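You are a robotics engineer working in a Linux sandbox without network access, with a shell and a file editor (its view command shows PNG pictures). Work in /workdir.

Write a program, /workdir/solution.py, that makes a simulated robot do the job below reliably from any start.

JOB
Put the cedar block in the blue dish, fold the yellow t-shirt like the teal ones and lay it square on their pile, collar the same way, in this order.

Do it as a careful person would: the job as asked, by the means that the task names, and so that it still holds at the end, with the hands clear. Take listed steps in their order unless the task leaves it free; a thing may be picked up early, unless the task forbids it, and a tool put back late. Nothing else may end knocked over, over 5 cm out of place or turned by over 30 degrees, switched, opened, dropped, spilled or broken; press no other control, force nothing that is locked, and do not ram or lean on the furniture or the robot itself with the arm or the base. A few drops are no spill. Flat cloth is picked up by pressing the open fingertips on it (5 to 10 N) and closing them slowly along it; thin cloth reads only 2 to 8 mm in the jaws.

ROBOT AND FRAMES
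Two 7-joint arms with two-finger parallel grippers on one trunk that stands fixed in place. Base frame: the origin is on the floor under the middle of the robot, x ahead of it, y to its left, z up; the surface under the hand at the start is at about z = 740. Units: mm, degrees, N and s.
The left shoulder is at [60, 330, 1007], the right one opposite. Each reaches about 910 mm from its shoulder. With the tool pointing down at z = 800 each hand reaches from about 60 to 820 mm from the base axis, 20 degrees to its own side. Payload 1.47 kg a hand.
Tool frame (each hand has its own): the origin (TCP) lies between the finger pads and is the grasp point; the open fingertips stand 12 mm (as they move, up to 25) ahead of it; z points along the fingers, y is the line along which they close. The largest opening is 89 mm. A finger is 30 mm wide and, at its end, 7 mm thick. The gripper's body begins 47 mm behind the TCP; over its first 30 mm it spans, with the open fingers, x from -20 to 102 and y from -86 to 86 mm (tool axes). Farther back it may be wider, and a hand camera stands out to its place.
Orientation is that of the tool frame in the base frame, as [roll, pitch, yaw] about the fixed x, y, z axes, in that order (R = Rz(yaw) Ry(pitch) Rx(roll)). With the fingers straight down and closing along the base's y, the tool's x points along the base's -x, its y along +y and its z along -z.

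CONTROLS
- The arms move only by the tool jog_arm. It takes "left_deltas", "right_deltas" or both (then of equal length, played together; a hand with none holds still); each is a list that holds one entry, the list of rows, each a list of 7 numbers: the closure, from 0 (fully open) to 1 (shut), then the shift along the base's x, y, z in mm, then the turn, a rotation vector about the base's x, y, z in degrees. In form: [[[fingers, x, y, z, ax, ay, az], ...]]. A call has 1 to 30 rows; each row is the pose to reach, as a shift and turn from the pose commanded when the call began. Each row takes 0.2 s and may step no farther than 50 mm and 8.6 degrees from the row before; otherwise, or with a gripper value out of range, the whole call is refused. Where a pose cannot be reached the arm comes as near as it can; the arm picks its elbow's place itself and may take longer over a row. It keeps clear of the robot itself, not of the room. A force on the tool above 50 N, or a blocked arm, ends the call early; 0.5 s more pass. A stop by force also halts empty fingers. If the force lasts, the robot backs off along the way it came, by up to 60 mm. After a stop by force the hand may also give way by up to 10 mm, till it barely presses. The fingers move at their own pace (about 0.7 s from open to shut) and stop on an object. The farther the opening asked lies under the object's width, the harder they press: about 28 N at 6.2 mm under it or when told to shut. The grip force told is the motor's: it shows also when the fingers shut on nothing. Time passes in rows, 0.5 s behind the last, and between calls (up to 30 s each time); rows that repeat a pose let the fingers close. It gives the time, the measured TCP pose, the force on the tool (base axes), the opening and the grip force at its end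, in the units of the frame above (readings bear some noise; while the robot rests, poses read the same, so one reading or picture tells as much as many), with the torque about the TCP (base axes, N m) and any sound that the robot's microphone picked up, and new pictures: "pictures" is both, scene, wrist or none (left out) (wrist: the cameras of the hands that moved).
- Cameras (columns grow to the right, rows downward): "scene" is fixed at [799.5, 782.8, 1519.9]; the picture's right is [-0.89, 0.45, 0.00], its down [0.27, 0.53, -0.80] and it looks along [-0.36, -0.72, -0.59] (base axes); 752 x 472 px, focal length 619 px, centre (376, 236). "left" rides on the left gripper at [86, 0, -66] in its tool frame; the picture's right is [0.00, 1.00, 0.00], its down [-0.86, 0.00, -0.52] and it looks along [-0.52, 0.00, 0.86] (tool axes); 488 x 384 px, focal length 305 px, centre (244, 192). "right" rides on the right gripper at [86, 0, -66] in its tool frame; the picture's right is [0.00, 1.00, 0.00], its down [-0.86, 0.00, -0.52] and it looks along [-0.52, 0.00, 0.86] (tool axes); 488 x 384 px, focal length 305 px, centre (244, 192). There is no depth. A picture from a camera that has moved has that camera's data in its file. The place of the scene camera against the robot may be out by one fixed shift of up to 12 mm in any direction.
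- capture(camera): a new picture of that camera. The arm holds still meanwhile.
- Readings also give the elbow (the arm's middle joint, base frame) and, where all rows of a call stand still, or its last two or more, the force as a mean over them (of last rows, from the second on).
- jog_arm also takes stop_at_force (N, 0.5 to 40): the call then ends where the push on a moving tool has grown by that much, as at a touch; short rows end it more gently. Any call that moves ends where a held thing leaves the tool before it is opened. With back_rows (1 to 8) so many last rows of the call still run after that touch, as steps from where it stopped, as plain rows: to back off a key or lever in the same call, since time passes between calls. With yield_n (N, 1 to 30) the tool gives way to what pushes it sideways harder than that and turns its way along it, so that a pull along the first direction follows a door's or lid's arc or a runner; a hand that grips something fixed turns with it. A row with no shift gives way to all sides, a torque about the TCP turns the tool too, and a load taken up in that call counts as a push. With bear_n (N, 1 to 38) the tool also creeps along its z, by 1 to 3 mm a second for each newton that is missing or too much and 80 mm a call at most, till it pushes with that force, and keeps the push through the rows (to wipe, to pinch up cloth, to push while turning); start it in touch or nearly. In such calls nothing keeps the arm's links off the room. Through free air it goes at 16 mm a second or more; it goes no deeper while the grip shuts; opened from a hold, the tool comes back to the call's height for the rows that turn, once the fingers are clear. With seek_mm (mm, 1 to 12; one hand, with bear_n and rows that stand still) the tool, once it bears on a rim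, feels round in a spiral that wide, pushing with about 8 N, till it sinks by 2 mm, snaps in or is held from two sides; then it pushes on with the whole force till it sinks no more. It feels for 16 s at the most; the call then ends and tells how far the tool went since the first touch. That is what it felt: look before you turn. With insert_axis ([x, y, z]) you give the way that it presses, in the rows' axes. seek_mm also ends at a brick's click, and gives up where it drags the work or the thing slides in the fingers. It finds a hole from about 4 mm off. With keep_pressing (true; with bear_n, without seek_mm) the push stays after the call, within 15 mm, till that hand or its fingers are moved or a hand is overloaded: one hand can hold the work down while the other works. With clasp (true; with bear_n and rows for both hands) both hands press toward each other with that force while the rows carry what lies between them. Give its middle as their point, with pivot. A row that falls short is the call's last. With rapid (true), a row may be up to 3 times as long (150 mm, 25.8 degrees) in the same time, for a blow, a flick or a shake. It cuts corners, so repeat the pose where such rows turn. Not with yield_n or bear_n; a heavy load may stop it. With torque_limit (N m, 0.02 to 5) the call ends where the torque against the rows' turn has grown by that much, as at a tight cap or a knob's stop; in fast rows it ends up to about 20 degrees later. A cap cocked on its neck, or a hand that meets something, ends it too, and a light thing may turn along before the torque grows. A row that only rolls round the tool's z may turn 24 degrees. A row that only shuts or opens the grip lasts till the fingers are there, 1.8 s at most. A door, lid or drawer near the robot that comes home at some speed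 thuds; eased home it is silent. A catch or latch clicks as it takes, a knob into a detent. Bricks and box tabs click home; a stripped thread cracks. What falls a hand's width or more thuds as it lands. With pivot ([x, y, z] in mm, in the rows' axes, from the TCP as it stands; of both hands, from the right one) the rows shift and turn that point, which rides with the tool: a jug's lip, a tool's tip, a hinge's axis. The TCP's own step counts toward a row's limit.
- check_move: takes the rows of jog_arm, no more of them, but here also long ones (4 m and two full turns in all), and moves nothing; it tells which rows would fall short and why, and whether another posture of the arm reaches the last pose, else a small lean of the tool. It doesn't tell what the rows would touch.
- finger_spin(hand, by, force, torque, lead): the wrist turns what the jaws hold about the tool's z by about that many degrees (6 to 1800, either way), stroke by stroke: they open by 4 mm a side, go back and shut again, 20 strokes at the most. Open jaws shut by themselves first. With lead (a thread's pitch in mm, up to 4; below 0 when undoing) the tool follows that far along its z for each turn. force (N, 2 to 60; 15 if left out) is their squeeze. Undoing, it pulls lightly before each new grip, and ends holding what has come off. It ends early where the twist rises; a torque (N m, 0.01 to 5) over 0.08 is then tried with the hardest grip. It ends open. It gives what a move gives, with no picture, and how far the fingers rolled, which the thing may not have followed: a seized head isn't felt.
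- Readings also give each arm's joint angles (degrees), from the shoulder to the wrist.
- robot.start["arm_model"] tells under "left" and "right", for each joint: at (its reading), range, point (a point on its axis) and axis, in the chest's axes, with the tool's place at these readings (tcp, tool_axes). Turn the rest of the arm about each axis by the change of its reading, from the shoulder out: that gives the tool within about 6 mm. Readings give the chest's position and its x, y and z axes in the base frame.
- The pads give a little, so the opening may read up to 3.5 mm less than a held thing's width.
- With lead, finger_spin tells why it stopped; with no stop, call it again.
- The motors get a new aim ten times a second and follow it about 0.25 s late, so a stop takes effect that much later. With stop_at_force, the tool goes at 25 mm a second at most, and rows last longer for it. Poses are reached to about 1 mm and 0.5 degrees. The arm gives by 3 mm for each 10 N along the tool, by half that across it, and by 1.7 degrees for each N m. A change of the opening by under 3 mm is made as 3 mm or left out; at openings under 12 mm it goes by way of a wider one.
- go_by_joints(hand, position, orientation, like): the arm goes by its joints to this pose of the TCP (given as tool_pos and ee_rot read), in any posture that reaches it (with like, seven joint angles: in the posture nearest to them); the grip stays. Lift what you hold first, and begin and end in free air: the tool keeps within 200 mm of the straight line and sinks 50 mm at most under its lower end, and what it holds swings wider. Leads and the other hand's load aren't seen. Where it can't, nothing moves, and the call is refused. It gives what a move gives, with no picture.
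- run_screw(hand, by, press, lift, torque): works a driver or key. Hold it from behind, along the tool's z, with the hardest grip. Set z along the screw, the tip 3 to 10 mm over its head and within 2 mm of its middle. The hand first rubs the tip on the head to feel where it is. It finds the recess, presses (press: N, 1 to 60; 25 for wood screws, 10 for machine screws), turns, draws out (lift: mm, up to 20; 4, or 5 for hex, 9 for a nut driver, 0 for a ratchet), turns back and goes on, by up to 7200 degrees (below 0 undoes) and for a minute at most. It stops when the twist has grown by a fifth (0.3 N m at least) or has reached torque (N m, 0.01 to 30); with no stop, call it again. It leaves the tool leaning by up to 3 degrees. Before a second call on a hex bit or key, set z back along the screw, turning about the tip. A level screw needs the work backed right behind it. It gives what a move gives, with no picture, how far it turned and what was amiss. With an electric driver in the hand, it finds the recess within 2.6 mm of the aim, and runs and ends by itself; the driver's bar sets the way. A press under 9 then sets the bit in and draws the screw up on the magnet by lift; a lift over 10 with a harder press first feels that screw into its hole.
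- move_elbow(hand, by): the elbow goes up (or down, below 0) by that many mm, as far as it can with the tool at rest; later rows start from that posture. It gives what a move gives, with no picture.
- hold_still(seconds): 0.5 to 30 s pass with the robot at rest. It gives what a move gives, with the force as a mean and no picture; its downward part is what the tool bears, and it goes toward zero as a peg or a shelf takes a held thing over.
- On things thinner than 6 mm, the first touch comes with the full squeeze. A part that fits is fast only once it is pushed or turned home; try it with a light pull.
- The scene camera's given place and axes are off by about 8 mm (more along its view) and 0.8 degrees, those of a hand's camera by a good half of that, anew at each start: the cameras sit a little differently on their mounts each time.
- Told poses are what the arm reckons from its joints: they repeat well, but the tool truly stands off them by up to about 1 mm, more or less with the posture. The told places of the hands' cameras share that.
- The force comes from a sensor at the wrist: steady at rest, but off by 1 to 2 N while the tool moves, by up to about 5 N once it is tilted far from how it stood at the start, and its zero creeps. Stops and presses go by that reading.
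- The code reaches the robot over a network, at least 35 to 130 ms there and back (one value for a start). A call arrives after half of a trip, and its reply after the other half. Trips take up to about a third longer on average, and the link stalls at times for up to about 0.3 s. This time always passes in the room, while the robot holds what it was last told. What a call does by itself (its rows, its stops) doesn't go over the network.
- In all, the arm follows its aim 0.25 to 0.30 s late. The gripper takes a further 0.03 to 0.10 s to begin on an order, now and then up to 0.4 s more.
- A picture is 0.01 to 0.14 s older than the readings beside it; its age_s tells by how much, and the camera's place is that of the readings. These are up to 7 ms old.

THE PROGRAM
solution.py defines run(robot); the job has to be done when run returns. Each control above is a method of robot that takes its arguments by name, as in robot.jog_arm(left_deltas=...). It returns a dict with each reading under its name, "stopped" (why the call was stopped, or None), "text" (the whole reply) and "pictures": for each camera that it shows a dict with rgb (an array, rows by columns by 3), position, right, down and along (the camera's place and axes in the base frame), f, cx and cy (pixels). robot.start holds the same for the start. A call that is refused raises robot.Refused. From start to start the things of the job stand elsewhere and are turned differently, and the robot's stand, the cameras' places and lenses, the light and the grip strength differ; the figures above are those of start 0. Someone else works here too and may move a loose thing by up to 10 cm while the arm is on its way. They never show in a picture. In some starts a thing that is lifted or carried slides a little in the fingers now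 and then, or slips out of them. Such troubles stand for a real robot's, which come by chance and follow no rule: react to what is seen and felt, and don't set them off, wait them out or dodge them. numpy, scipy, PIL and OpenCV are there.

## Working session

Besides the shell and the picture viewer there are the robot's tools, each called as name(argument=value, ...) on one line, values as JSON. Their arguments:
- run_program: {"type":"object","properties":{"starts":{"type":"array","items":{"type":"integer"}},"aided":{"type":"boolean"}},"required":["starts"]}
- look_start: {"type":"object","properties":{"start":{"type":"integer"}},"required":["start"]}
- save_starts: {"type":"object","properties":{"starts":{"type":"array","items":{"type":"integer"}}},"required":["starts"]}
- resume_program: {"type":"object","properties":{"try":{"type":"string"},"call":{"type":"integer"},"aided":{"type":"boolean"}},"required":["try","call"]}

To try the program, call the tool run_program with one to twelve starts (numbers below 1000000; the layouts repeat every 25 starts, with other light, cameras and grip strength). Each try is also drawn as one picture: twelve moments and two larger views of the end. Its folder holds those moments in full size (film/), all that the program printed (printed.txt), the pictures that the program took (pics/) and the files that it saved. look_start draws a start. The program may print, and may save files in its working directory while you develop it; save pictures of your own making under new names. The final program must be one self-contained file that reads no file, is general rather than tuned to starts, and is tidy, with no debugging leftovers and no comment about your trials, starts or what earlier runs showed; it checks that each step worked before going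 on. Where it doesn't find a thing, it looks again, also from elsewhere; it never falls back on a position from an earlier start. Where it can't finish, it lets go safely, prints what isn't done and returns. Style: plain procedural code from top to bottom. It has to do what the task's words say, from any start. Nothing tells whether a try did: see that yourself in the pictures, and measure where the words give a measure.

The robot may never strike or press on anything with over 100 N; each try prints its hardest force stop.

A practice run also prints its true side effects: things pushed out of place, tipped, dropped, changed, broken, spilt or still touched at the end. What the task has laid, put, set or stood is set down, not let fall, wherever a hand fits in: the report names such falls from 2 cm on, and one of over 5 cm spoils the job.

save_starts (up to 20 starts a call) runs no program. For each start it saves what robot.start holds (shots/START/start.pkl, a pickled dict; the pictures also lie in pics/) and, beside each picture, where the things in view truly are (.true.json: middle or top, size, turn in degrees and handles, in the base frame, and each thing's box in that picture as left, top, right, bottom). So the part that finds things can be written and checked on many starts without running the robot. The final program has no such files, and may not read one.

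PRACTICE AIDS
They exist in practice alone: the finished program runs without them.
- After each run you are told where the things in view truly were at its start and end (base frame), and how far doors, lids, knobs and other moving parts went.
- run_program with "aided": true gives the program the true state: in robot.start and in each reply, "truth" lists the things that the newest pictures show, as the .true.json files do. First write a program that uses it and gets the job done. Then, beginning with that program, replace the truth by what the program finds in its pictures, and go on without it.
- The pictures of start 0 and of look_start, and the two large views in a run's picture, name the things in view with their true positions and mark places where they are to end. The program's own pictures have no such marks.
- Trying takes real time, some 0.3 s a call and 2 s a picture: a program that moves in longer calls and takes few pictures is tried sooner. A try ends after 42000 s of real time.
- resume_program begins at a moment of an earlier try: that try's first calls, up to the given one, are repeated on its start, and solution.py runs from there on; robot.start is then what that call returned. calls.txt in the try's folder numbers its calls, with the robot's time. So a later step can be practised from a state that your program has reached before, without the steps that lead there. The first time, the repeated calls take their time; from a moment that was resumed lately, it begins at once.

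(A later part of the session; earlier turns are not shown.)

View /workdir/tmp/a.png

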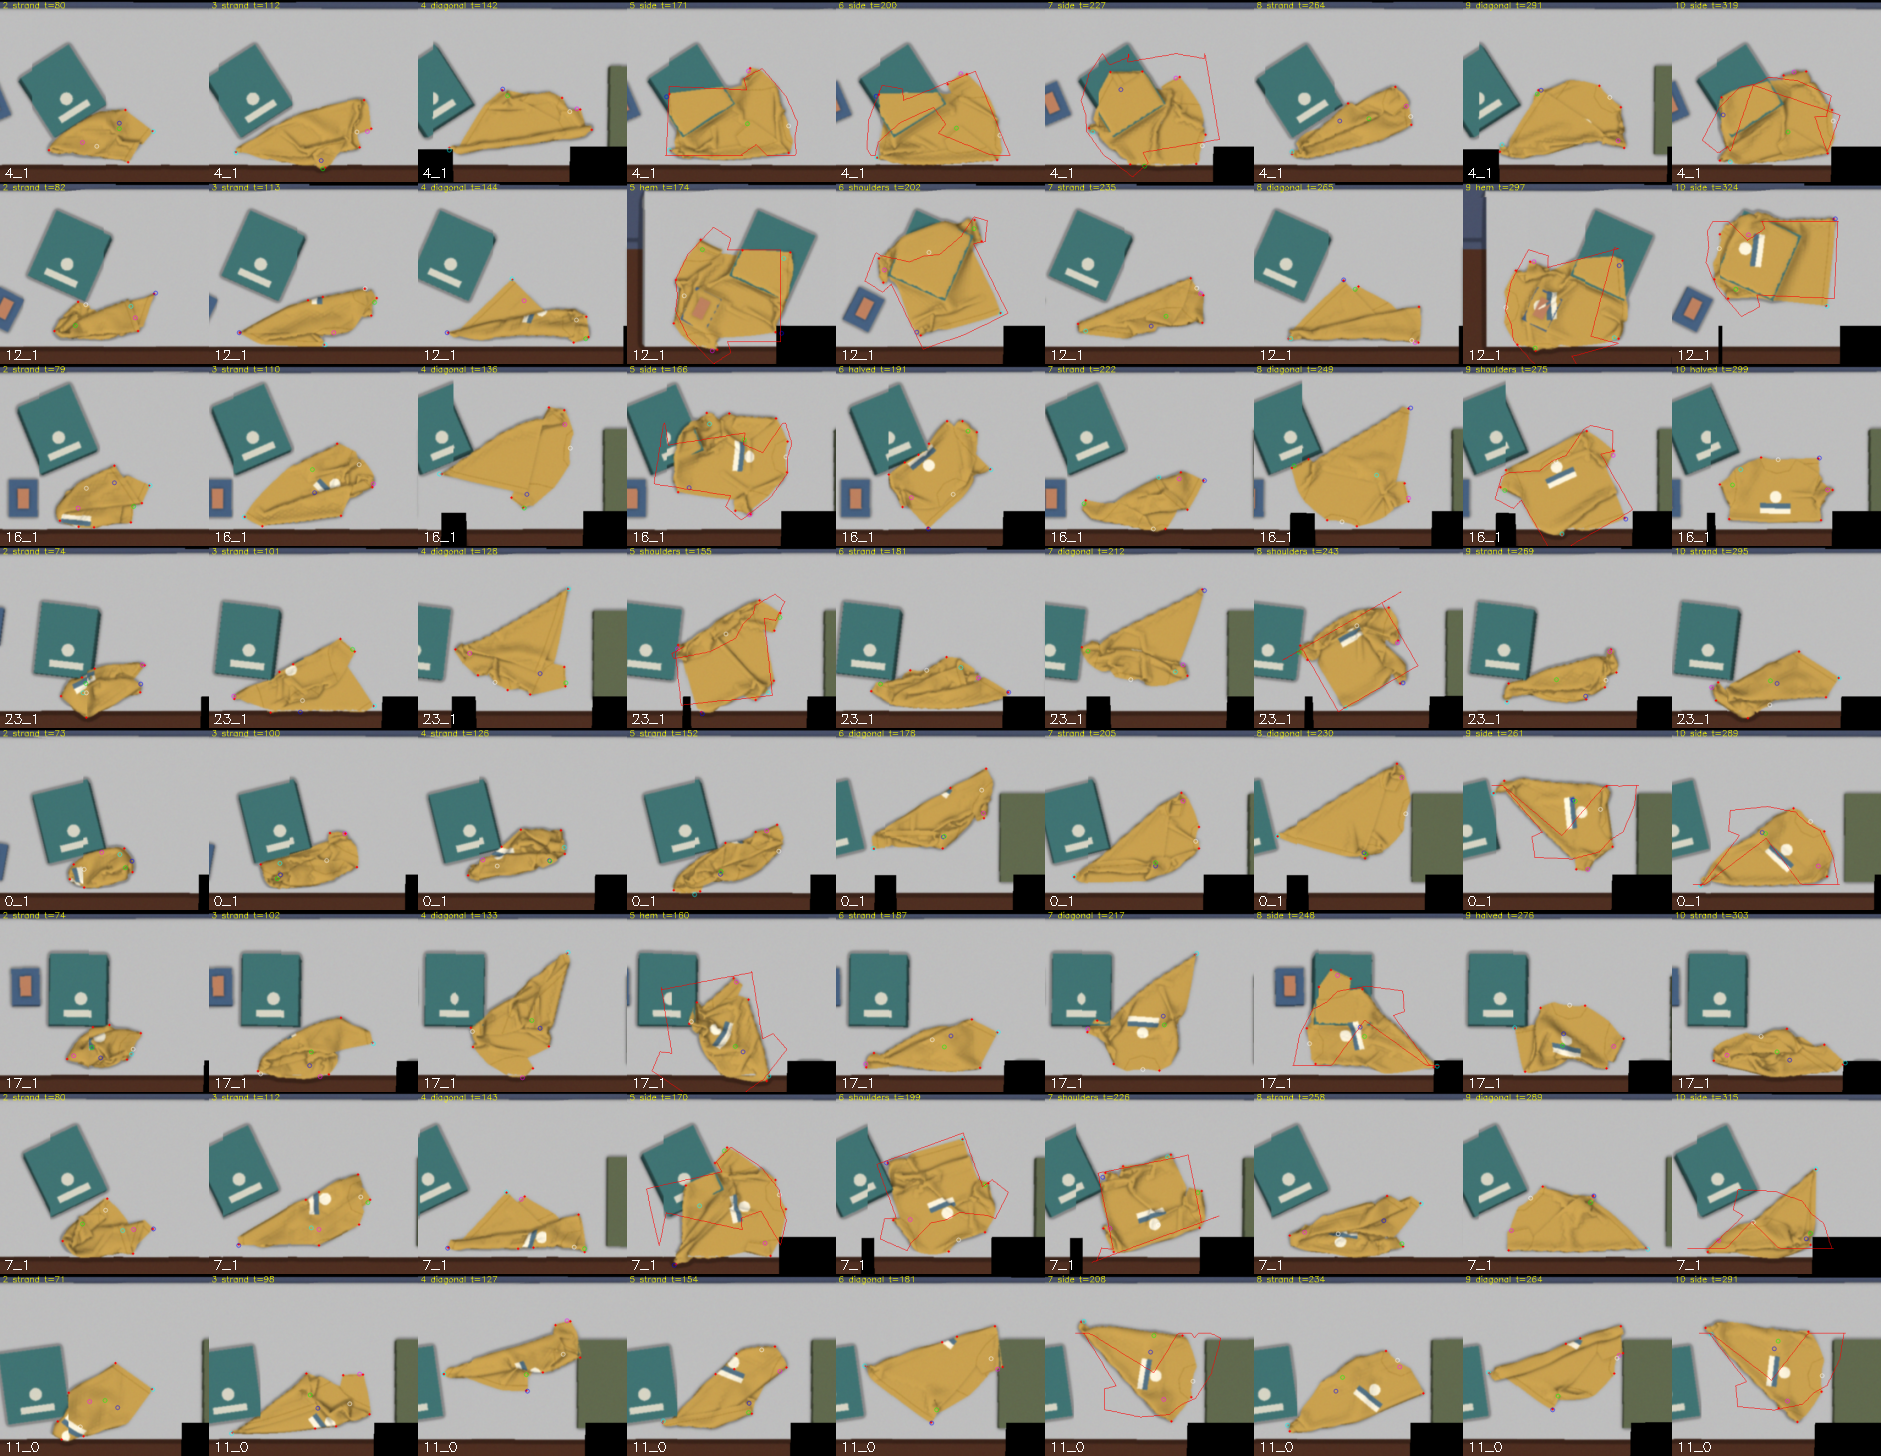

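```bash
cd /workdir; cat sim/cloth.py; sed -n 80,200p sim/world.py; ls sim
```

```text
import numpy as np, cv2
from scipy.spatial import Delaunay
from jit import Jit
HALF = np.array([(0, 8), (30, 7), (56, 0), (105, 22), (150, 46), (248, 138), (208, 202), (167, 190), (167, 472), (0, 472)], float)
SEAM = [0, 0, 1, 1, 1, 0, 1, 1, 0]
OUTLINE = np.vstack([HALF, HALF[-2:0:-1] * [-1, 1]])

def mesh(sp=18.):
    seam = SEAM + SEAM[::-1]; pts = []; on = []
    for k in range(len(OUTLINE)):
        a, b = OUTLINE[k], OUTLINE[(k + 1) % len(OUTLINE)]; n = max(1, round(np.linalg.norm(b - a) / sp))
        for i in range(n): pts.append(a + (b - a) * i / n); on.append(seam[k] or (i == 0 and seam[k - 1]))
    cnt = OUTLINE.astype("f4"); rng = np.random.default_rng(0); nb = len(pts)
    for r in range(50):
        for c in range(-20, 21):
            p = np.array([(c + r % 2 / 2) * sp, 472 - r * sp * .866]) + rng.normal(0, .8, 2)
            if cv2.pointPolygonTest(cnt, tuple(p), True) > sp * .5: pts.append(p); on.append(0)
    pts = np.array(pts); on = np.array(on, bool)
    for it in range(4):
        T = Delaunay(pts).simplices; T = T[[cv2.pointPolygonTest(cnt, tuple(c), True) > 1 for c in pts[T].mean(1)]]
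        if it < 3:
            acc = np.zeros_like(pts); n = np.zeros(len(pts))
            for a in range(3): np.add.at(acc, T[:, a], pts[T].sum(1) - pts[T[:, a]]); np.add.at(n, T[:, a], 2)
            pts[nb:] = (acc / n[:, None])[nb:]
    return pts, np.zeros(len(pts)), T, T

SRC = """
def obstacle():
    q = p - OC[k]
    l = dot(q, OU[k]) * (1, 0, 0) + dot(q, OV[k]) * (0, 1, 0) + q * (0, 0, 1)
    if not anygt(abs(l), OH[k] + W(OR[k])):
        ee = l - min(max(l, -OH[k]), OH[k])
        d = sqrt(dot(ee, ee)) + 1e-9
        pen = W(OR[k]) - d
        if pen > 0.0:
            ee = ee / d
            n = X(ee) * OU[k] + Y(ee) * OV[k] + ee * (0, 0, 1)
            p = p + n * min(pen, 0.5)
            t = p - P[i]
            t = t - n * dot(t, n)
            p = p - t * min(1.0, X(OR[k]) * pen / (sqrt(dot(t, t)) + 1e-12))
def cell():
    g = (p - (-300, -1500, 300)) * 0.05
    g = min(max(g, 1.0), (77, 125, 61))
def span():
    p = lo
    cell()
    x0 = int(X(g))
    y0 = int(Y(g))
    z0 = int(Z(g))
    p = hi
    cell()
    x1 = int(X(g)) + 1
    y1 = int(Y(g)) + 1
    z1 = int(Z(g)) + 1
def insert():
    cell()
    c = (int(X(g)) << 13) + (int(Y(g)) << 6) + int(Z(g))
    NEXT[i] = HEAD[c]
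    HEAD[c] = i
    CELL[i] = c
def broad():
    for i in range(N[0]):
        p = XX[i]
        insert()
    m = 0
    for t in range(N[3]):
        a = T[t * 3]
        b = T[t * 3 + 1]
        c = T[t * 3 + 2]
        lo = min(XX[a], XX[b], XX[c]) - WIDE
        hi = max(XX[a], XX[b], XX[c]) + WIDE
        n = cross(XX[b] - XX[a], XX[c] - XX[a])
        n = n / sqrt(dot(n, n) + 1e-9)
        span()
        for x in range(x0, x1):
            for y in range(y0, y1):
                for z in range(z0, z1):
                    j = HEAD[(x << 13) + (y << 6) + z]
                    while j >= 0:
                        if not (anygt(XX[j], hi) or anygt(lo, XX[j]) or j == a or j == b or j == c):
                            if abs(dot(XX[j] - XX[a], n)) < WIDE and m < 399000:
                                VT[m] = t
                                VT[m + 1] = j
                                m += 2
                        j = NEXT[j]
    N[4] = m
    for i in range(N[0]):
        HEAD[CELL[i]] = -1
    for i in range(N[1]):
        p = (XX[E[i * 2]] + XX[E[i * 2 + 1]]) * 0.5
        LO[i] = min(XX[E[i * 2]], XX[E[i * 2 + 1]])
        HI[i] = max(XX[E[i * 2]], XX[E[i * 2 + 1]])
        insert()
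    m = 0
    for i in range(N[1]):
        a = E[i * 2]
        b = E[i * 2 + 1]
        l = LO[i] - WIDE
        h = HI[i] + WIDE
        lo = l - 7.0
        hi = h + 7.0
        span()
        for x in range(x0, x1):
            for y in range(y0, y1):
                for z in range(z0, z1):
                    j = HEAD[(x << 13) + (y << 6) + z]
                    while j > i:
                        if not (anygt(LO[j], h) or anygt(l, HI[j])):
                            c = E[j * 2]
                            e = E[j * 2 + 1]
                            if a != c and a != e and b != c and b != e and m < 799000:
                                segs()
                                ss = min(max(ss, 0.0), 1.0)
                                tt = min(max((B12 * ss + F2) / A22, 0.0), 1.0)
                                ss = min(max((B12 * tt - F1) / A11, 0.0), 1.0)
                                dv = r + d1 * ss - d2 * tt
                                if dot(dv, dv) < WIDE * WIDE:
                                    EE[m] = i
                                    EE[m + 1] = j
                                    m += 2
                        j = NEXT[j]
    N[5] = m
    for i in range(N[1]):
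        HEAD[CELL[i]] = -1
def segs():
    d1 = XX[b] - XX[a]
    d2 = XX[e] - XX[c]
    r = XX[a] - XX[c]
    A11 = dot(d1, d1)
    A22 = dot(d2, d2)
    B12 = dot(d1, d2)
    F1 = dot(d1, r)
    F2 = dot(d2, r)
    den = 1.0 / (A11 * A22 - B12 * B12 + 1e-6)
    ss = (B12 * F2 - F1 * A22) * den
    tt = (A11 * F2 - B12 * F1) * den
def keep():
    rv = X(w) * V[a] + Y(w) * V[b] + Z(w) * V[c] + W(w) * V[e]
    if dist + min(dot(rv, n), 0.0) * AHEAD < THICK + 0.35 and m < 59000:
        CI[m * 4] = a
        CI[m * 4 + 1] = b
        CI[m * 4 + 2] = c
        CI[m * 4 + 3] = e
        CW[m] = w
        CN[m] = n
        CS[m] = 1.0 / dot(w, w)
        m += 1
def narrow():
    m = 0
    for k in range(0, N[4], 2):
        a = T[VT[k] * 3]
        b = T[VT[k] * 3 + 1]
        c = T[VT[k] * 3 + 2]
        e = VT[k + 1]
        d1 = XX[b] - XX[a]
        d2 = XX[c] - XX[a]
        r = XX[e] - XX[a]
        n = cross(d1, d2)
        den = 1.0 / (dot(n, n) + 1e-9)
        u = dot(cross(r, d2), n) * den
        v = dot(cross(d1, r), n) * den
        if min(u, v, 1.0 - u - v) < -0.04: continue
        n = n * sqrt(den)
        dist = dot(r, n)
        if dist < 0.0:
            n = -n
            dist = -dist
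        if dist < PASS: continue
        w = (-1, 0, 0, 1) + u * (1, -1, 0, 0) + v * (1, 0, -1, 0)
        keep()
    for k in range(0, N[5], 2):
        a = E[EE[k] * 2]
        b = E[EE[k] * 2 + 1]
        c = E[EE[k + 1] * 2]
        e = E[EE[k + 1] * 2 + 1]
        segs()
        ss = min(max(ss, 0.0), 1.0)
        tt = min(max((B12 * ss + F2) / A22, 0.0), 1.0)
        ss = min(max((B12 * tt - F1) / A11, 0.0), 1.0)
        n = r + d1 * ss - d2 * tt
        dist = sqrt(dot(n, n)) + 1e-9
        if dist < PASS: continue
        n = n / dist
        w = (1, 0, -1, 0) + ss * (-1, 1, 0, 0) + tt * (0, 0, 1, -1)
        keep()
    N[6] = m
def sub():
    for i in range(N[0]):
        v = V[i] * DRAG - GDT
        v = v - NRM[i] * (dot(v, NRM[i]) * min(AIR * abs(dot(v, NRM[i])), 0.5))
        P[i] = XX[i]
        XX[i] = XX[i] + v * DT
    for k in range(N[2]):
        a = B[k * 4]
        b = B[k * 4 + 1]
        c = B[k * 4 + 2]
        e = B[k * 4 + 3]
        w = BK[k]
        r = (X(w) * XX[a] + Y(w) * XX[b] + Z(w) * XX[c] + W(w) * XX[e]) * (1.0 + BDAMP) - (X(w) * P[a] + Y(w) * P[b] + Z(w) * P[c] + W(w) * P[e]) * BDAMP
        r = r * BEND
        push()
    for it in range(N[9]):
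      for k in range(N[1]):
        a = E[k * 2]
        b = E[k * 2 + 1]
        r = XX[b] - XX[a]
        q = 1.0 - EL[k] / sqrt(dot(r, r) + 1e-9)
        r = r * max(q * STRETCH, q * SQUASH)
        XX[a] += r
        XX[b] -= r
      for k in range(N[7]):
        a = AI[k * 4]
        b = AI[k * 4 + 1]
        c = AI[k * 4 + 2]
        e = AI[k * 4 + 3]
        w = AW[k]
        r = (X(w) * XX[a] + Y(w) * XX[b] + Z(w) * XX[c] - AT[k]) / dot(w, w) * 0.7
        AF[k] += r
        push()
    for k in range(N[7]):
        AT[k] += AV[k]
    for k in range(N[6]):
        a = CI[k * 4]
        b = CI[k * 4 + 1]
        c = CI[k * 4 + 2]
        e = CI[k * 4 + 3]
        w = CW[k]
        q = X(w) * XX[a] + Y(w) * XX[b] + Z(w) * XX[c] + W(w) * XX[e]
        n = CN[k]
        pen = THICK - dot(q, n)
        if pen > 0.0:
            q = q - (X(w) * P[a] + Y(w) * P[b] + Z(w) * P[c] + W(w) * P[e])
            pen = min(pen, max(pen * OUT - dot(q, n), 0.0))
            q = q - n * dot(q, n)
            r = (q * min(1.0, MU * pen / sqrt(dot(q, q) + 1e-20)) - n * pen) * CS[k]
            push()
    for i in range(N[0]):
        p = XX[i]
        for k in range(N[8]):
            obstacle()
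        XX[i] = p
        V[i] = (p - P[i]) * IDT
def push():
    XX[a] -= X(w) * r
    XX[b] -= Y(w) * r
    XX[c] -= Z(w) * r
    XX[e] -= W(w) * r
def normals():
    for i in range(N[0]):
        NRM[i] = 0.0
    for t in range(N[3]):
        n = cross(XX[T[t * 3 + 1]] - XX[T[t * 3]], XX[T[t * 3 + 2]] - XX[T[t * 3]])
        for k in range(3):
            NRM[T[t * 3 + k]] += n
    for i in range(N[0]):
        NRM[i] = NRM[i] / sqrt(dot(NRM[i], NRM[i]) + 1e-9)
def raster():
    for t in range(N[3]):
        A = SC[T[t * 3]]
        Bv = SC[T[t * 3 + 1]]
        C = SC[T[t * 3 + 2]]
        if min(Z(A), Z(Bv), Z(C)) < 20.0: continue
        lo = max(min(A, Bv, C), 0.0)
        hi = min(max(A, Bv, C) + 1.0, SIZE)
        den = 1.0 / (Z(cross(Bv - A, C - A)) + 1e-12)
        for y in range(int(Y(lo)), int(Y(hi))):
            for x in range(int(X(lo)), int(X(hi))):
                r = (float(x) + 0.5) * (1, 0, 0) + (float(y) + 0.5) * (0, 1, 0) - A
                u = Z(cross(r, C - A)) * den
                v = Z(cross(Bv - A, r)) * den
                if min(u, v, 1.0 - u - v) < 0.0: continue
                z = Z(A + u * (Bv - A) + v * (C - A))
                k = y * 752 + x
                if z < ZB[k]:
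                    ZB[k] = z
                    UVB[k] = (1.0 - u - v) * UV[T[t * 3]] + u * UV[T[t * 3 + 1]] + v * UV[T[t * 3 + 2]]
                    NB[k] = (1.0 - u - v) * NRM[T[t * 3]] + u * NRM[T[t * 3 + 1]] + v * NRM[T[t * 3 + 2]]
"""
for m in ("obstacle", "cell", "span", "insert", "segs", "keep", "push"): SRC = SRC.replace(f"def {m}():", f"def {m}(_):")

class Cloth:
    def __init__(s, lb=15., thick=3.2, mu=.5, mu_table=.6, drag=1.5, air=.004, dt=.0005, sp=15., squash=.02):
        s.uv, s.side, T1, T2 = mesh(sp); n = s.n = len(s.uv); s.dt = dt; s.mu_table = mu_table
        u = s.uv
        def orient(T, sign):
            d1, d2 = u[T[:, 1]] - u[T[:, 0]], u[T[:, 2]] - u[T[:, 0]]
            f = (d1[:, 0] * d2[:, 1] - d1[:, 1] * d2[:, 0]) * sign < 0; T = T.copy(); T[f] = T[f][:, ::-1]; return T
        T1, T2 = orient(T1, 1), orient(T2, -1); s.tri = T1
        edges = {}; bends = []
        for T in (T1,):
            d = {}
            for t in T:
                for k in range(3): d.setdefault(tuple(sorted((t[k], t[(k + 1) % 3]))), []).append(t[(k + 2) % 3])
            for e, o in d.items():
                edges[e] = 1
                if len(o) == 2: bends.append((*e, *o))
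        rng = np.random.default_rng(1)
        edges = rng.permutation(np.array(list(edges))); bends = rng.permutation(np.array(bends)); s.edges = edges
        def cot(a, b): return (a * b).sum(1) / abs(a[:, 0] * b[:, 1] - a[:, 1] * b[:, 0])
        x0, x1, x2, x3 = [u[bends[:, k]] for k in range(4)]
        c01, c02, c03, c04 = cot(x1 - x0, x2 - x0), cot(x1 - x0, x3 - x0), cot(x0 - x1, x2 - x1), cot(x0 - x1, x3 - x1)
        ar = lambda a, b: abs(a[:, 0] * b[:, 1] - a[:, 1] * b[:, 0]) / 2
        K = np.column_stack([c03 + c04, c01 + c02, -c01 - c03, -c02 - c04]) * np.sqrt(1 / (ar(x1 - x0, x2 - x0) + ar(x1 - x0, x3 - x0)))[:, None]
        s.area = ar(u[s.tri[:, 1]] - u[s.tri[:, 0]], u[s.tri[:, 2]] - u[s.tri[:, 0]]).sum()
        j = s.j = Jit(); A = s.A = {}
        for names, kind, size in (("XX P V NRM SC UV", "v", n), ("LO HI BK", "v", 8000), ("E T B NEXT CELL AI", "i", 32000), ("EL", "f", 8000), ("HEAD", "i", 80 << 13), ("VT", "i", 400000), ("EE", "i", 800000), ("CI", "i", 240000), ("CW CN", "v", 60000), ("CS", "f", 60000), ("AW AT AV AF", "v", 600), ("OC OU OV OH OR", "v", 20), ("N", "i", 16), ("ZB", "f", 752 * 472), ("UVB NB", "v", 752 * 472)):
            for nm in names.split(): A[nm] = j.array(nm, kind, size)
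        for nm, v in dict(WIDE=thick + 4.5, THICK=thick, AHEAD=4 * dt, DRAG=1 - drag * dt, GDT=[0, 0, 9810 * dt, 0], DT=dt, IDT=1 / dt, BEND=9810 * lb ** 3 / (s.area / n) * dt * dt, BDAMP=.01 / dt, STRETCH=.5, SQUASH=squash, INNER=1, PASS=thick * .25, OUT=.02, MU=mu, AIR=air * dt, SIZE=0).items():
            A[nm] = j.var(nm); A[nm][:] = v
        A["HEAD"][:] = -1; A["E"][:edges.size] = edges.ravel(); A["T"][:s.tri.size] = s.tri.ravel(); A["B"][:bends.size] = bends.ravel(); A["BK"][:len(K)] = K
        A["EL"][:len(edges)] = np.linalg.norm(u[edges[:, 0]] - u[edges[:, 1]], axis=1); A["N"][:4] = n, len(edges), len(bends), len(s.tri); A["N"][9] = 1
        A["UV"][:, :2] = u; A["UV"][:, 2] = s.side
        s.f = j.compile(SRC); s.x = A["XX"][:, :3]; s.v = A["V"][:, :3]; s.ref = None; s.boxes([])
    def boxes(s, bs):
        A = s.A; A["N"][8] = len(bs)
        for k, (c, yaw, size, r) in enumerate(bs):
            a = np.radians(yaw); A["OC"][k, :3] = c; A["OU"][k, :2] = np.cos(a), np.sin(a); A["OV"][k, :2] = -np.sin(a), np.cos(a)
            A["OH"][k, :3] = np.array(size) / 2 - r; A["OR"][k] = (s.mu_table if k == 0 else .6), 0, 0, r + 1.6
    def flat(s, at, yaw=0., face=-1):
        """collar at `at`, hem toward azimuth yaw; face=+1 chest up"""
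        a = np.radians(yaw); d = np.array([np.cos(a), np.sin(a)]); w = np.array([-d[1], d[0]]) * face
        s.x[:, :2] = at[:2] + np.outer(s.uv[:, 1], d) + np.outer(s.uv[:, 0], w); s.x[:, 2] = at[2] + s.side * face * .9; s.v[:] = 0; s.ref = None
    def step(s, n):
        f = s.f
        for k in range(n // 4):
            if s.ref is not None: d = s.x - s.ref; d = d[s.edges[::7, 0]]
            if s.ref is None or s.age >= 12 or np.abs(d - d.mean(0)).max() > 3.5 and s.age >= 3: f["broad"](); f["normals"](); s.ref = s.x.copy(); s.age = 0
            s.age += 1; f["narrow"]()
            for i in range(4): f["sub"]()
    def near(s, a, d): return np.argmin(np.hypot(s.uv[:, 0] - a, s.uv[:, 1] - d))

if __name__ == "__main__":
    import time
    c = Cloth(); print(c.A["N"], c.area); c.boxes([((600, 0, 720), 0, (575, 1330, 40), 3)]); c.flat(np.array([380, 0, 744.]))
    t = time.time(); c.step(2000); print(time.time() - t, c.A["N"], c.x[:, 2].min(), c.x[:, 2].max(), np.abs(c.v).max())
    for k in ("broad", "narrow", "sub"):
        t = time.time(); [c.f[k]() for i in range(100)]; print(k, (time.time() - t) * 10, "ms")
        c = s.c; t = c.x[c.tri]; a, b, r = t[:, 1, :2] - t[:, 0, :2], t[:, 2, :2] - t[:, 0, :2], p[:2] - t[:, 0, :2]
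        den = a[:, 0] * b[:, 1] - a[:, 1] * b[:, 0] + 1e-9; u, v = (r[:, 0] * b[:, 1] - r[:, 1] * b[:, 0]) / den, (a[:, 0] * r[:, 1] - a[:, 1] * r[:, 0]) / den
        i = np.nonzero((u >= 0) & (v >= 0) & (u + v <= 1))[0]; w = np.column_stack([1 - u[i] - v[i], u[i], v[i]]); P = (t[i] * w[..., None]).sum(1); o = np.argsort(-P[:, 2])
        return c.tri[i[o]], w[o], P[o]
    def grasp(s, h):
        p, R = s.pose[h]; w = s.w[h]; rows = []; loc = R.inv().apply(s.c.x - p)
        if s.rng.random() < s.miss: return None
        if s.press[h] > 1:
            ys = np.linspace(-w / 2 - 3, w / 2 + 3, 9); most = 0
            for xt in (-11, 0, 11):
                cov = [y for y in ys if len(s.under(p + R.apply([xt, y, tip(w)]))[0])]
                if len(cov) < 3: continue
                q = p + R.apply([xt, np.mean(cov), tip(w)]); T, W, P = s.under(q); m = min((P[:, 2] < q[2] + 45).sum(), s.layers); most = max(most, m)
                for l in range(len(T) - m, len(T)): rows.append((T[l], W[l], R.inv().apply(P[l] - p), np.array([xt, 0, 24 - np.ptp(cov) * .3 - (len(T) - l) * 3.6]), 1))
            if not rows: return None
            width = 4 * most
        else:
            i = np.nonzero((abs(loc[:, 0]) < 19) & (abs(loc[:, 1]) < w / 2 + 2) & (loc[:, 2] > -20) & (loc[:, 2] < 26))[0]
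            if not len(i): return None
            width = 3 + .7 * len(i); rank = np.argsort(np.argsort(loc[i, 1])) / len(i) - .5
            rows = [([j] * 3, [1, 0, 0], loc[j], np.array([loc[j, 0], r * width * 2, loc[j, 2]]), 2) for j, r in zip(i, rank)]
        a = dict(zip("T W a b kind".split(), map(np.array, zip(*rows)))); a.update(w0=w, width=min(width, 25), shut=False, last=None)
        if s.verbose: print(f"   .. t={s.t:.1f} {h} takes", sorted({tuple(np.int_(np.round((s.c.uv[t] * ww[:, None]).sum(0) / 20) * 20).tolist()) for t, ww, k in zip(a["T"], a["W"], a["kind"]) if k})[:8], "w", round(width, 1))
        return a
    def tick(s, dt=.02):
        c = s.c; A = c.A; m = 0; part = {}
        for h in HANDS:
            for src, dst in ((s.cmd, s.mid), (s.mid, s.aim)):
                k = dt / .11; dst[h] = (dst[h][0] + k * (src[h][0] - dst[h][0]), Rot.from_rotvec(k * (src[h][1] * dst[h][1].inv()).as_rotvec()) * dst[h][1])
            p, R = s.aim[h]; w = s.w[h]
            tips = p + R.apply([[x, y * (w / 2 + 3), tip(w)] for x in (-13, 13) for y in (-1, 1)]); pen = max(0, (s.ground(tips) + 1.5 - tips[:, 2]).max())
            if s.block_in == h: b = p + R.apply(s.block_at); pen = max(pen, s.ground(b[None])[0] + 10 - b[2])
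            if pen > 12: s.warn(f"{h} presses hard: {pen / .3:.0f} N at {p.round()}")
            s.pose[h] = (p + [0, 0, min(pen, 30)], R); s.press[h] = pen / .3; p = s.pose[h][0]
            if s.wcmd[h] < w - .5 and s.att[h] is None and w > 15 and not s.block_in:
                if np.linalg.norm(p - s.block[0]) < 25: s.block_in = h; s.block_at = R.inv().apply(s.block[0] - p); s.block_yaw = s.block[1] - R.as_euler("xyz", degrees=True)[2]
                elif s.press[h] > 1 or s.wcmd[h] < 5: s.att[h] = s.grasp(h)
            if s.block_in == h:
                s.block = [p + R.apply(s.block_at), s.block_yaw + R.as_euler("xyz", degrees=True)[2]]
                if s.wcmd[h] > 42: s.block_in = None; s.block[0][2] = s.ground(s.block[0][None])[0] + 10
            a = s.att[h]; floor = 38 if s.block_in == h else a["width"] if a else 0
            s.w[h] = w = max(floor, w + np.clip(s.wcmd[h] - w, -127 * dt, 127 * dt))
            if a and (a["shut"] and s.wcmd[h] > a["width"] + 3 and (s.press[h] < .5 or w > a["w0"] - 1 or a["kind"][0] == 2) or not a["shut"] and s.wcmd[h] > a["w0"] + 1): s.att[h] = a = None
            if a and a["shut"] and s.press[h] < .5 and s.rng.random() < s.slip * dt: s.att[h] = a = None; s.lost = True; s.warn(h + " SLIP")
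            if a:
                f = np.clip((a["w0"] - w) / (a["w0"] - a["width"]), 0, 1); a["shut"] |= f > .99
                use = (a["kind"] != 0) | (f < .35 and not a["shut"]); ff = np.where(a["kind"] == 0, min(1, 2 * f), f)[:, None]
                goal = p + R.apply(a["a"] + ff ** [1, 1, .6] * (a["b"] - a["a"])); last = goal if a["last"] is None else a["last"]; a["last"] = goal; n = use.sum(); part[h] = slice(m, m + n)
                A["AI"][4 * m:4 * (m + n)] = np.column_stack([a["T"], a["T"][:, 0]])[use].ravel(); A["AW"][m:m + n, :3] = a["W"][use]; A["AT"][m:m + n, :3] = last[use]; A["AV"][m:m + n, :3] = (goal - last)[use] * c.dt / dt; m += n
        A["N"][7] = m; A["AF"][:] = 0; s.t += dt
        if m or s.quiet < .3:
            c.step(round(dt / c.dt)); s.active += dt; s.quiet = s.quiet + dt if not m and np.percentile(abs(c.v), 99.5) < 6 else 0
        for h in HANDS:
            f = A["AF"][part[h], :3].sum(0) * 8e-5 * 1e-3 / c.dt / dt * 2 if h in part else np.zeros(3)
            s.force[h] = .7 * s.force[h] + .3 * (f + [0, 0, s.press[h]])
        if s.film is not None and m and round(s.t / dt) % 25 == 0: s.film.append((s.t, c.x.astype("f4")))
    def bodies(s, h):
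        p, R = s.pose[h]; P = s.arm[h].fk(s.arm[h].q)[2]
        pts = [(p + R.apply(l), r) for l, r in (((0, 0, 5), 18), ((0, -55, -62), 28), ((0, 55, -62), 28), ((86, 0, -70), 25), ((0, 0, -110), 45), ((0, 0, -170), 45), ((0, 0, -240), 50))]
        return pts + [(P[4] + (P[3] - P[4]) * t, 50) for t in (0, .3, .6, 1)]
    def clearance(s):
        B = {h: s.bodies(h) for h in HANDS}; gap = min(np.linalg.norm(a - b) - ra - rb for a, ra in B["left"] for b, rb in B["right"])
        if gap < -6: s.warn(f"hands close: {gap:.0f}")
        for h in HANDS:
            for i, (p, r) in enumerate(B[h][1:]):
                if p[0] + r > s.F + 565: s.warn(f"{h} near wall: part {i + 1}")
                elif p[2] - r < s.ground(p + np.array([[0, 0, 0], [r * .7, 0, 0], [-r * .7, 0, 0], [0, r * .7, 0], [0, -r * .7, 0]])).clip(0, 781).max() + 3: s.warn(f"{h} body low: part {i + 1} {p.round()}")
    def wait(s, t):
        for i in range(round(t / .02)): s.tick()
    def rows(s, kw):
        D = {h: np.array(kw[h + "_deltas"][0], float) for h in HANDS if kw.get(h + "_deltas")}
        if len({len(d) for d in D.values()}) != 1: raise Refused("lengths")
        return D
    def check_move(s, **kw):
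        D = s.rows(kw); keep = dict(s.pose), {h: a.q for h, a in s.arm.items()}; last = dict(s.cmd); text = "every row is in reach"; way = 0
        if max(len(d) for d in D.values()) > 30: raise Refused("rows")
        for i in range(len(next(iter(D.values())))):
            goal = {h: (s.cmd[h][0] + d[i, 1:4], Rot.from_rotvec(d[i, 4:], degrees=True) * s.cmd[h][1]) for h, d in D.items()}
            n = 1 + int(max(max(np.linalg.norm(goal[h][0] - last[h][0]) / 70, (goal[h][1] * last[h][1].inv()).magnitude() / .25) for h in D))
            for j in range(1, n + 1):
                for h in D:
                    s.pose[h] = (last[h][0] + (goal[h][0] - last[h][0]) * j / n, Rot.from_rotvec(j / n * (goal[h][1] * last[h][1].inv()).as_rotvec()) * last[h][1])
                    s.arm[h].q, err = s.arm[h].ik(*s.pose[h], s.arm[h].q)
                    if err > 4: text = f"{h} hand would fall short: row {i + 1} by {err:.0f} q {np.degrees(s.arm[h].q).round()}"
                B = {h: s.bodies(h) for h in HANDS}; gap = min(np.linalg.norm(a - b) - ra - rb for a, ra in B["left"] for b, rb in B["right"])
                if gap < -6: text = f"hands would fall short: row {i + 1} meet {gap:.0f}"
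                if "short" in text: break
            if "short" in text: break
            last.update(goal)
        s.pose = keep[0]
        for h in HANDS: s.arm[h].q = keep[1][h]
        return dict(text=text, stopped=None)
    def jog_arm(s, pictures="none", bear_n=None, stop_at_force=None, rapid=False, **kw):
        D = s.rows(kw); k = 3 if rapid else 1; s.lost = False
        for h, d in D.items():
            e = np.vstack([np.zeros(7), d]); r = Rot.from_rotvec(e[:, 4:], degrees=True)
            if len(d) > 30 or np.linalg.norm(np.diff(e[:, 1:4], axis=0), axis=1).max() > 50.001 * k or np.degrees((r[1:] * r[:-1].inv()).magnitude()).max() > 8.601 * k or d[:, 0].min() < 0 or d[:, 0].max() > 1: raise Refused("row too long")
        base = dict(s.cmd); stopped = None; creep = {h: np.zeros(3) for h in D}; f0 = dict(s.press)
        if bear_n:
            for i in range(200):
                todo = [h for h in D if s.press[h] < bear_n - 1]
                if not todo: break
                for h in todo: creep[h] += s.cmd[h][1].apply([0, 0, .35]); s.cmd[h] = (base[h][0] + creep[h], base[h][1])
                s.tick()
        for i in range(len(next(iter(D.values())))):
            goal = {h: (base[h][0] + d[i, 1:4], Rot.from_rotvec(d[i, 4:], degrees=True) * base[h][1]) for h, d in D.items()}; short = False; n = 10
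            for h in D:
                q, err = (s.arm[h].q, 0) if s.free else s.arm[h].ik(*goal[h], s.arm[h].q); n = max(n, int(np.degrees(abs(q - s.arm[h].q).max()) / 90 / .02)); s.arm[h].q = q
                if err > 3:
                    x, M = s.arm[h].fk(q)[:2]; s.warn(f"{h} falls short: {err:.0f} at {goal[h][0].round()} q {np.degrees(q).round()}"); goal[h] = (x, Rot.from_matrix(M)); short = True
                if stop_at_force: n = max(n, int(np.linalg.norm(goal[h][0] - s.cmd[h][0]) / .5))
                if abs(88.7 * (1 - D[h][i, 0]) - s.wcmd[h]) > 1 and np.linalg.norm(goal[h][0] + creep[h] - s.cmd[h][0]) < .1: n = max(n, int(abs(88.7 * (1 - D[h][i, 0]) - s.w[h]) / 2.54) + 8)
                s.wcmd[h] = 88.7 * (1 - D[h][i, 0])
            a = {h: (s.cmd[h][0] - creep[h], s.cmd[h][1]) for h in D}
            for j in range(1, n + 1):
                for h in D:
                    if bear_n: creep[h] += s.cmd[h][1].apply([0, 0, np.clip((bear_n - s.press[h]) * .04, -.5, .35)])
                    s.cmd[h] = (a[h][0] + creep[h] + (goal[h][0] - a[h][0]) * j / n, Rot.from_rotvec(j / n * (goal[h][1] * a[h][1].inv()).as_rotvec()) * a[h][1])
                s.tick()
                if stop_at_force and any(s.press[h] - f0[h] > stop_at_force or np.linalg.norm(s.force[h][:2]) > stop_at_force / 2 for h in D): stopped = "force"; s.cmd = dict(s.aim); s.mid = dict(s.aim); break
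            if not s.free: s.clearance()
cloth.py
go.py
gsec.py
jit.py
sweep.sh
t1.py
t2.py
t3.py
t4.py
world.py
```

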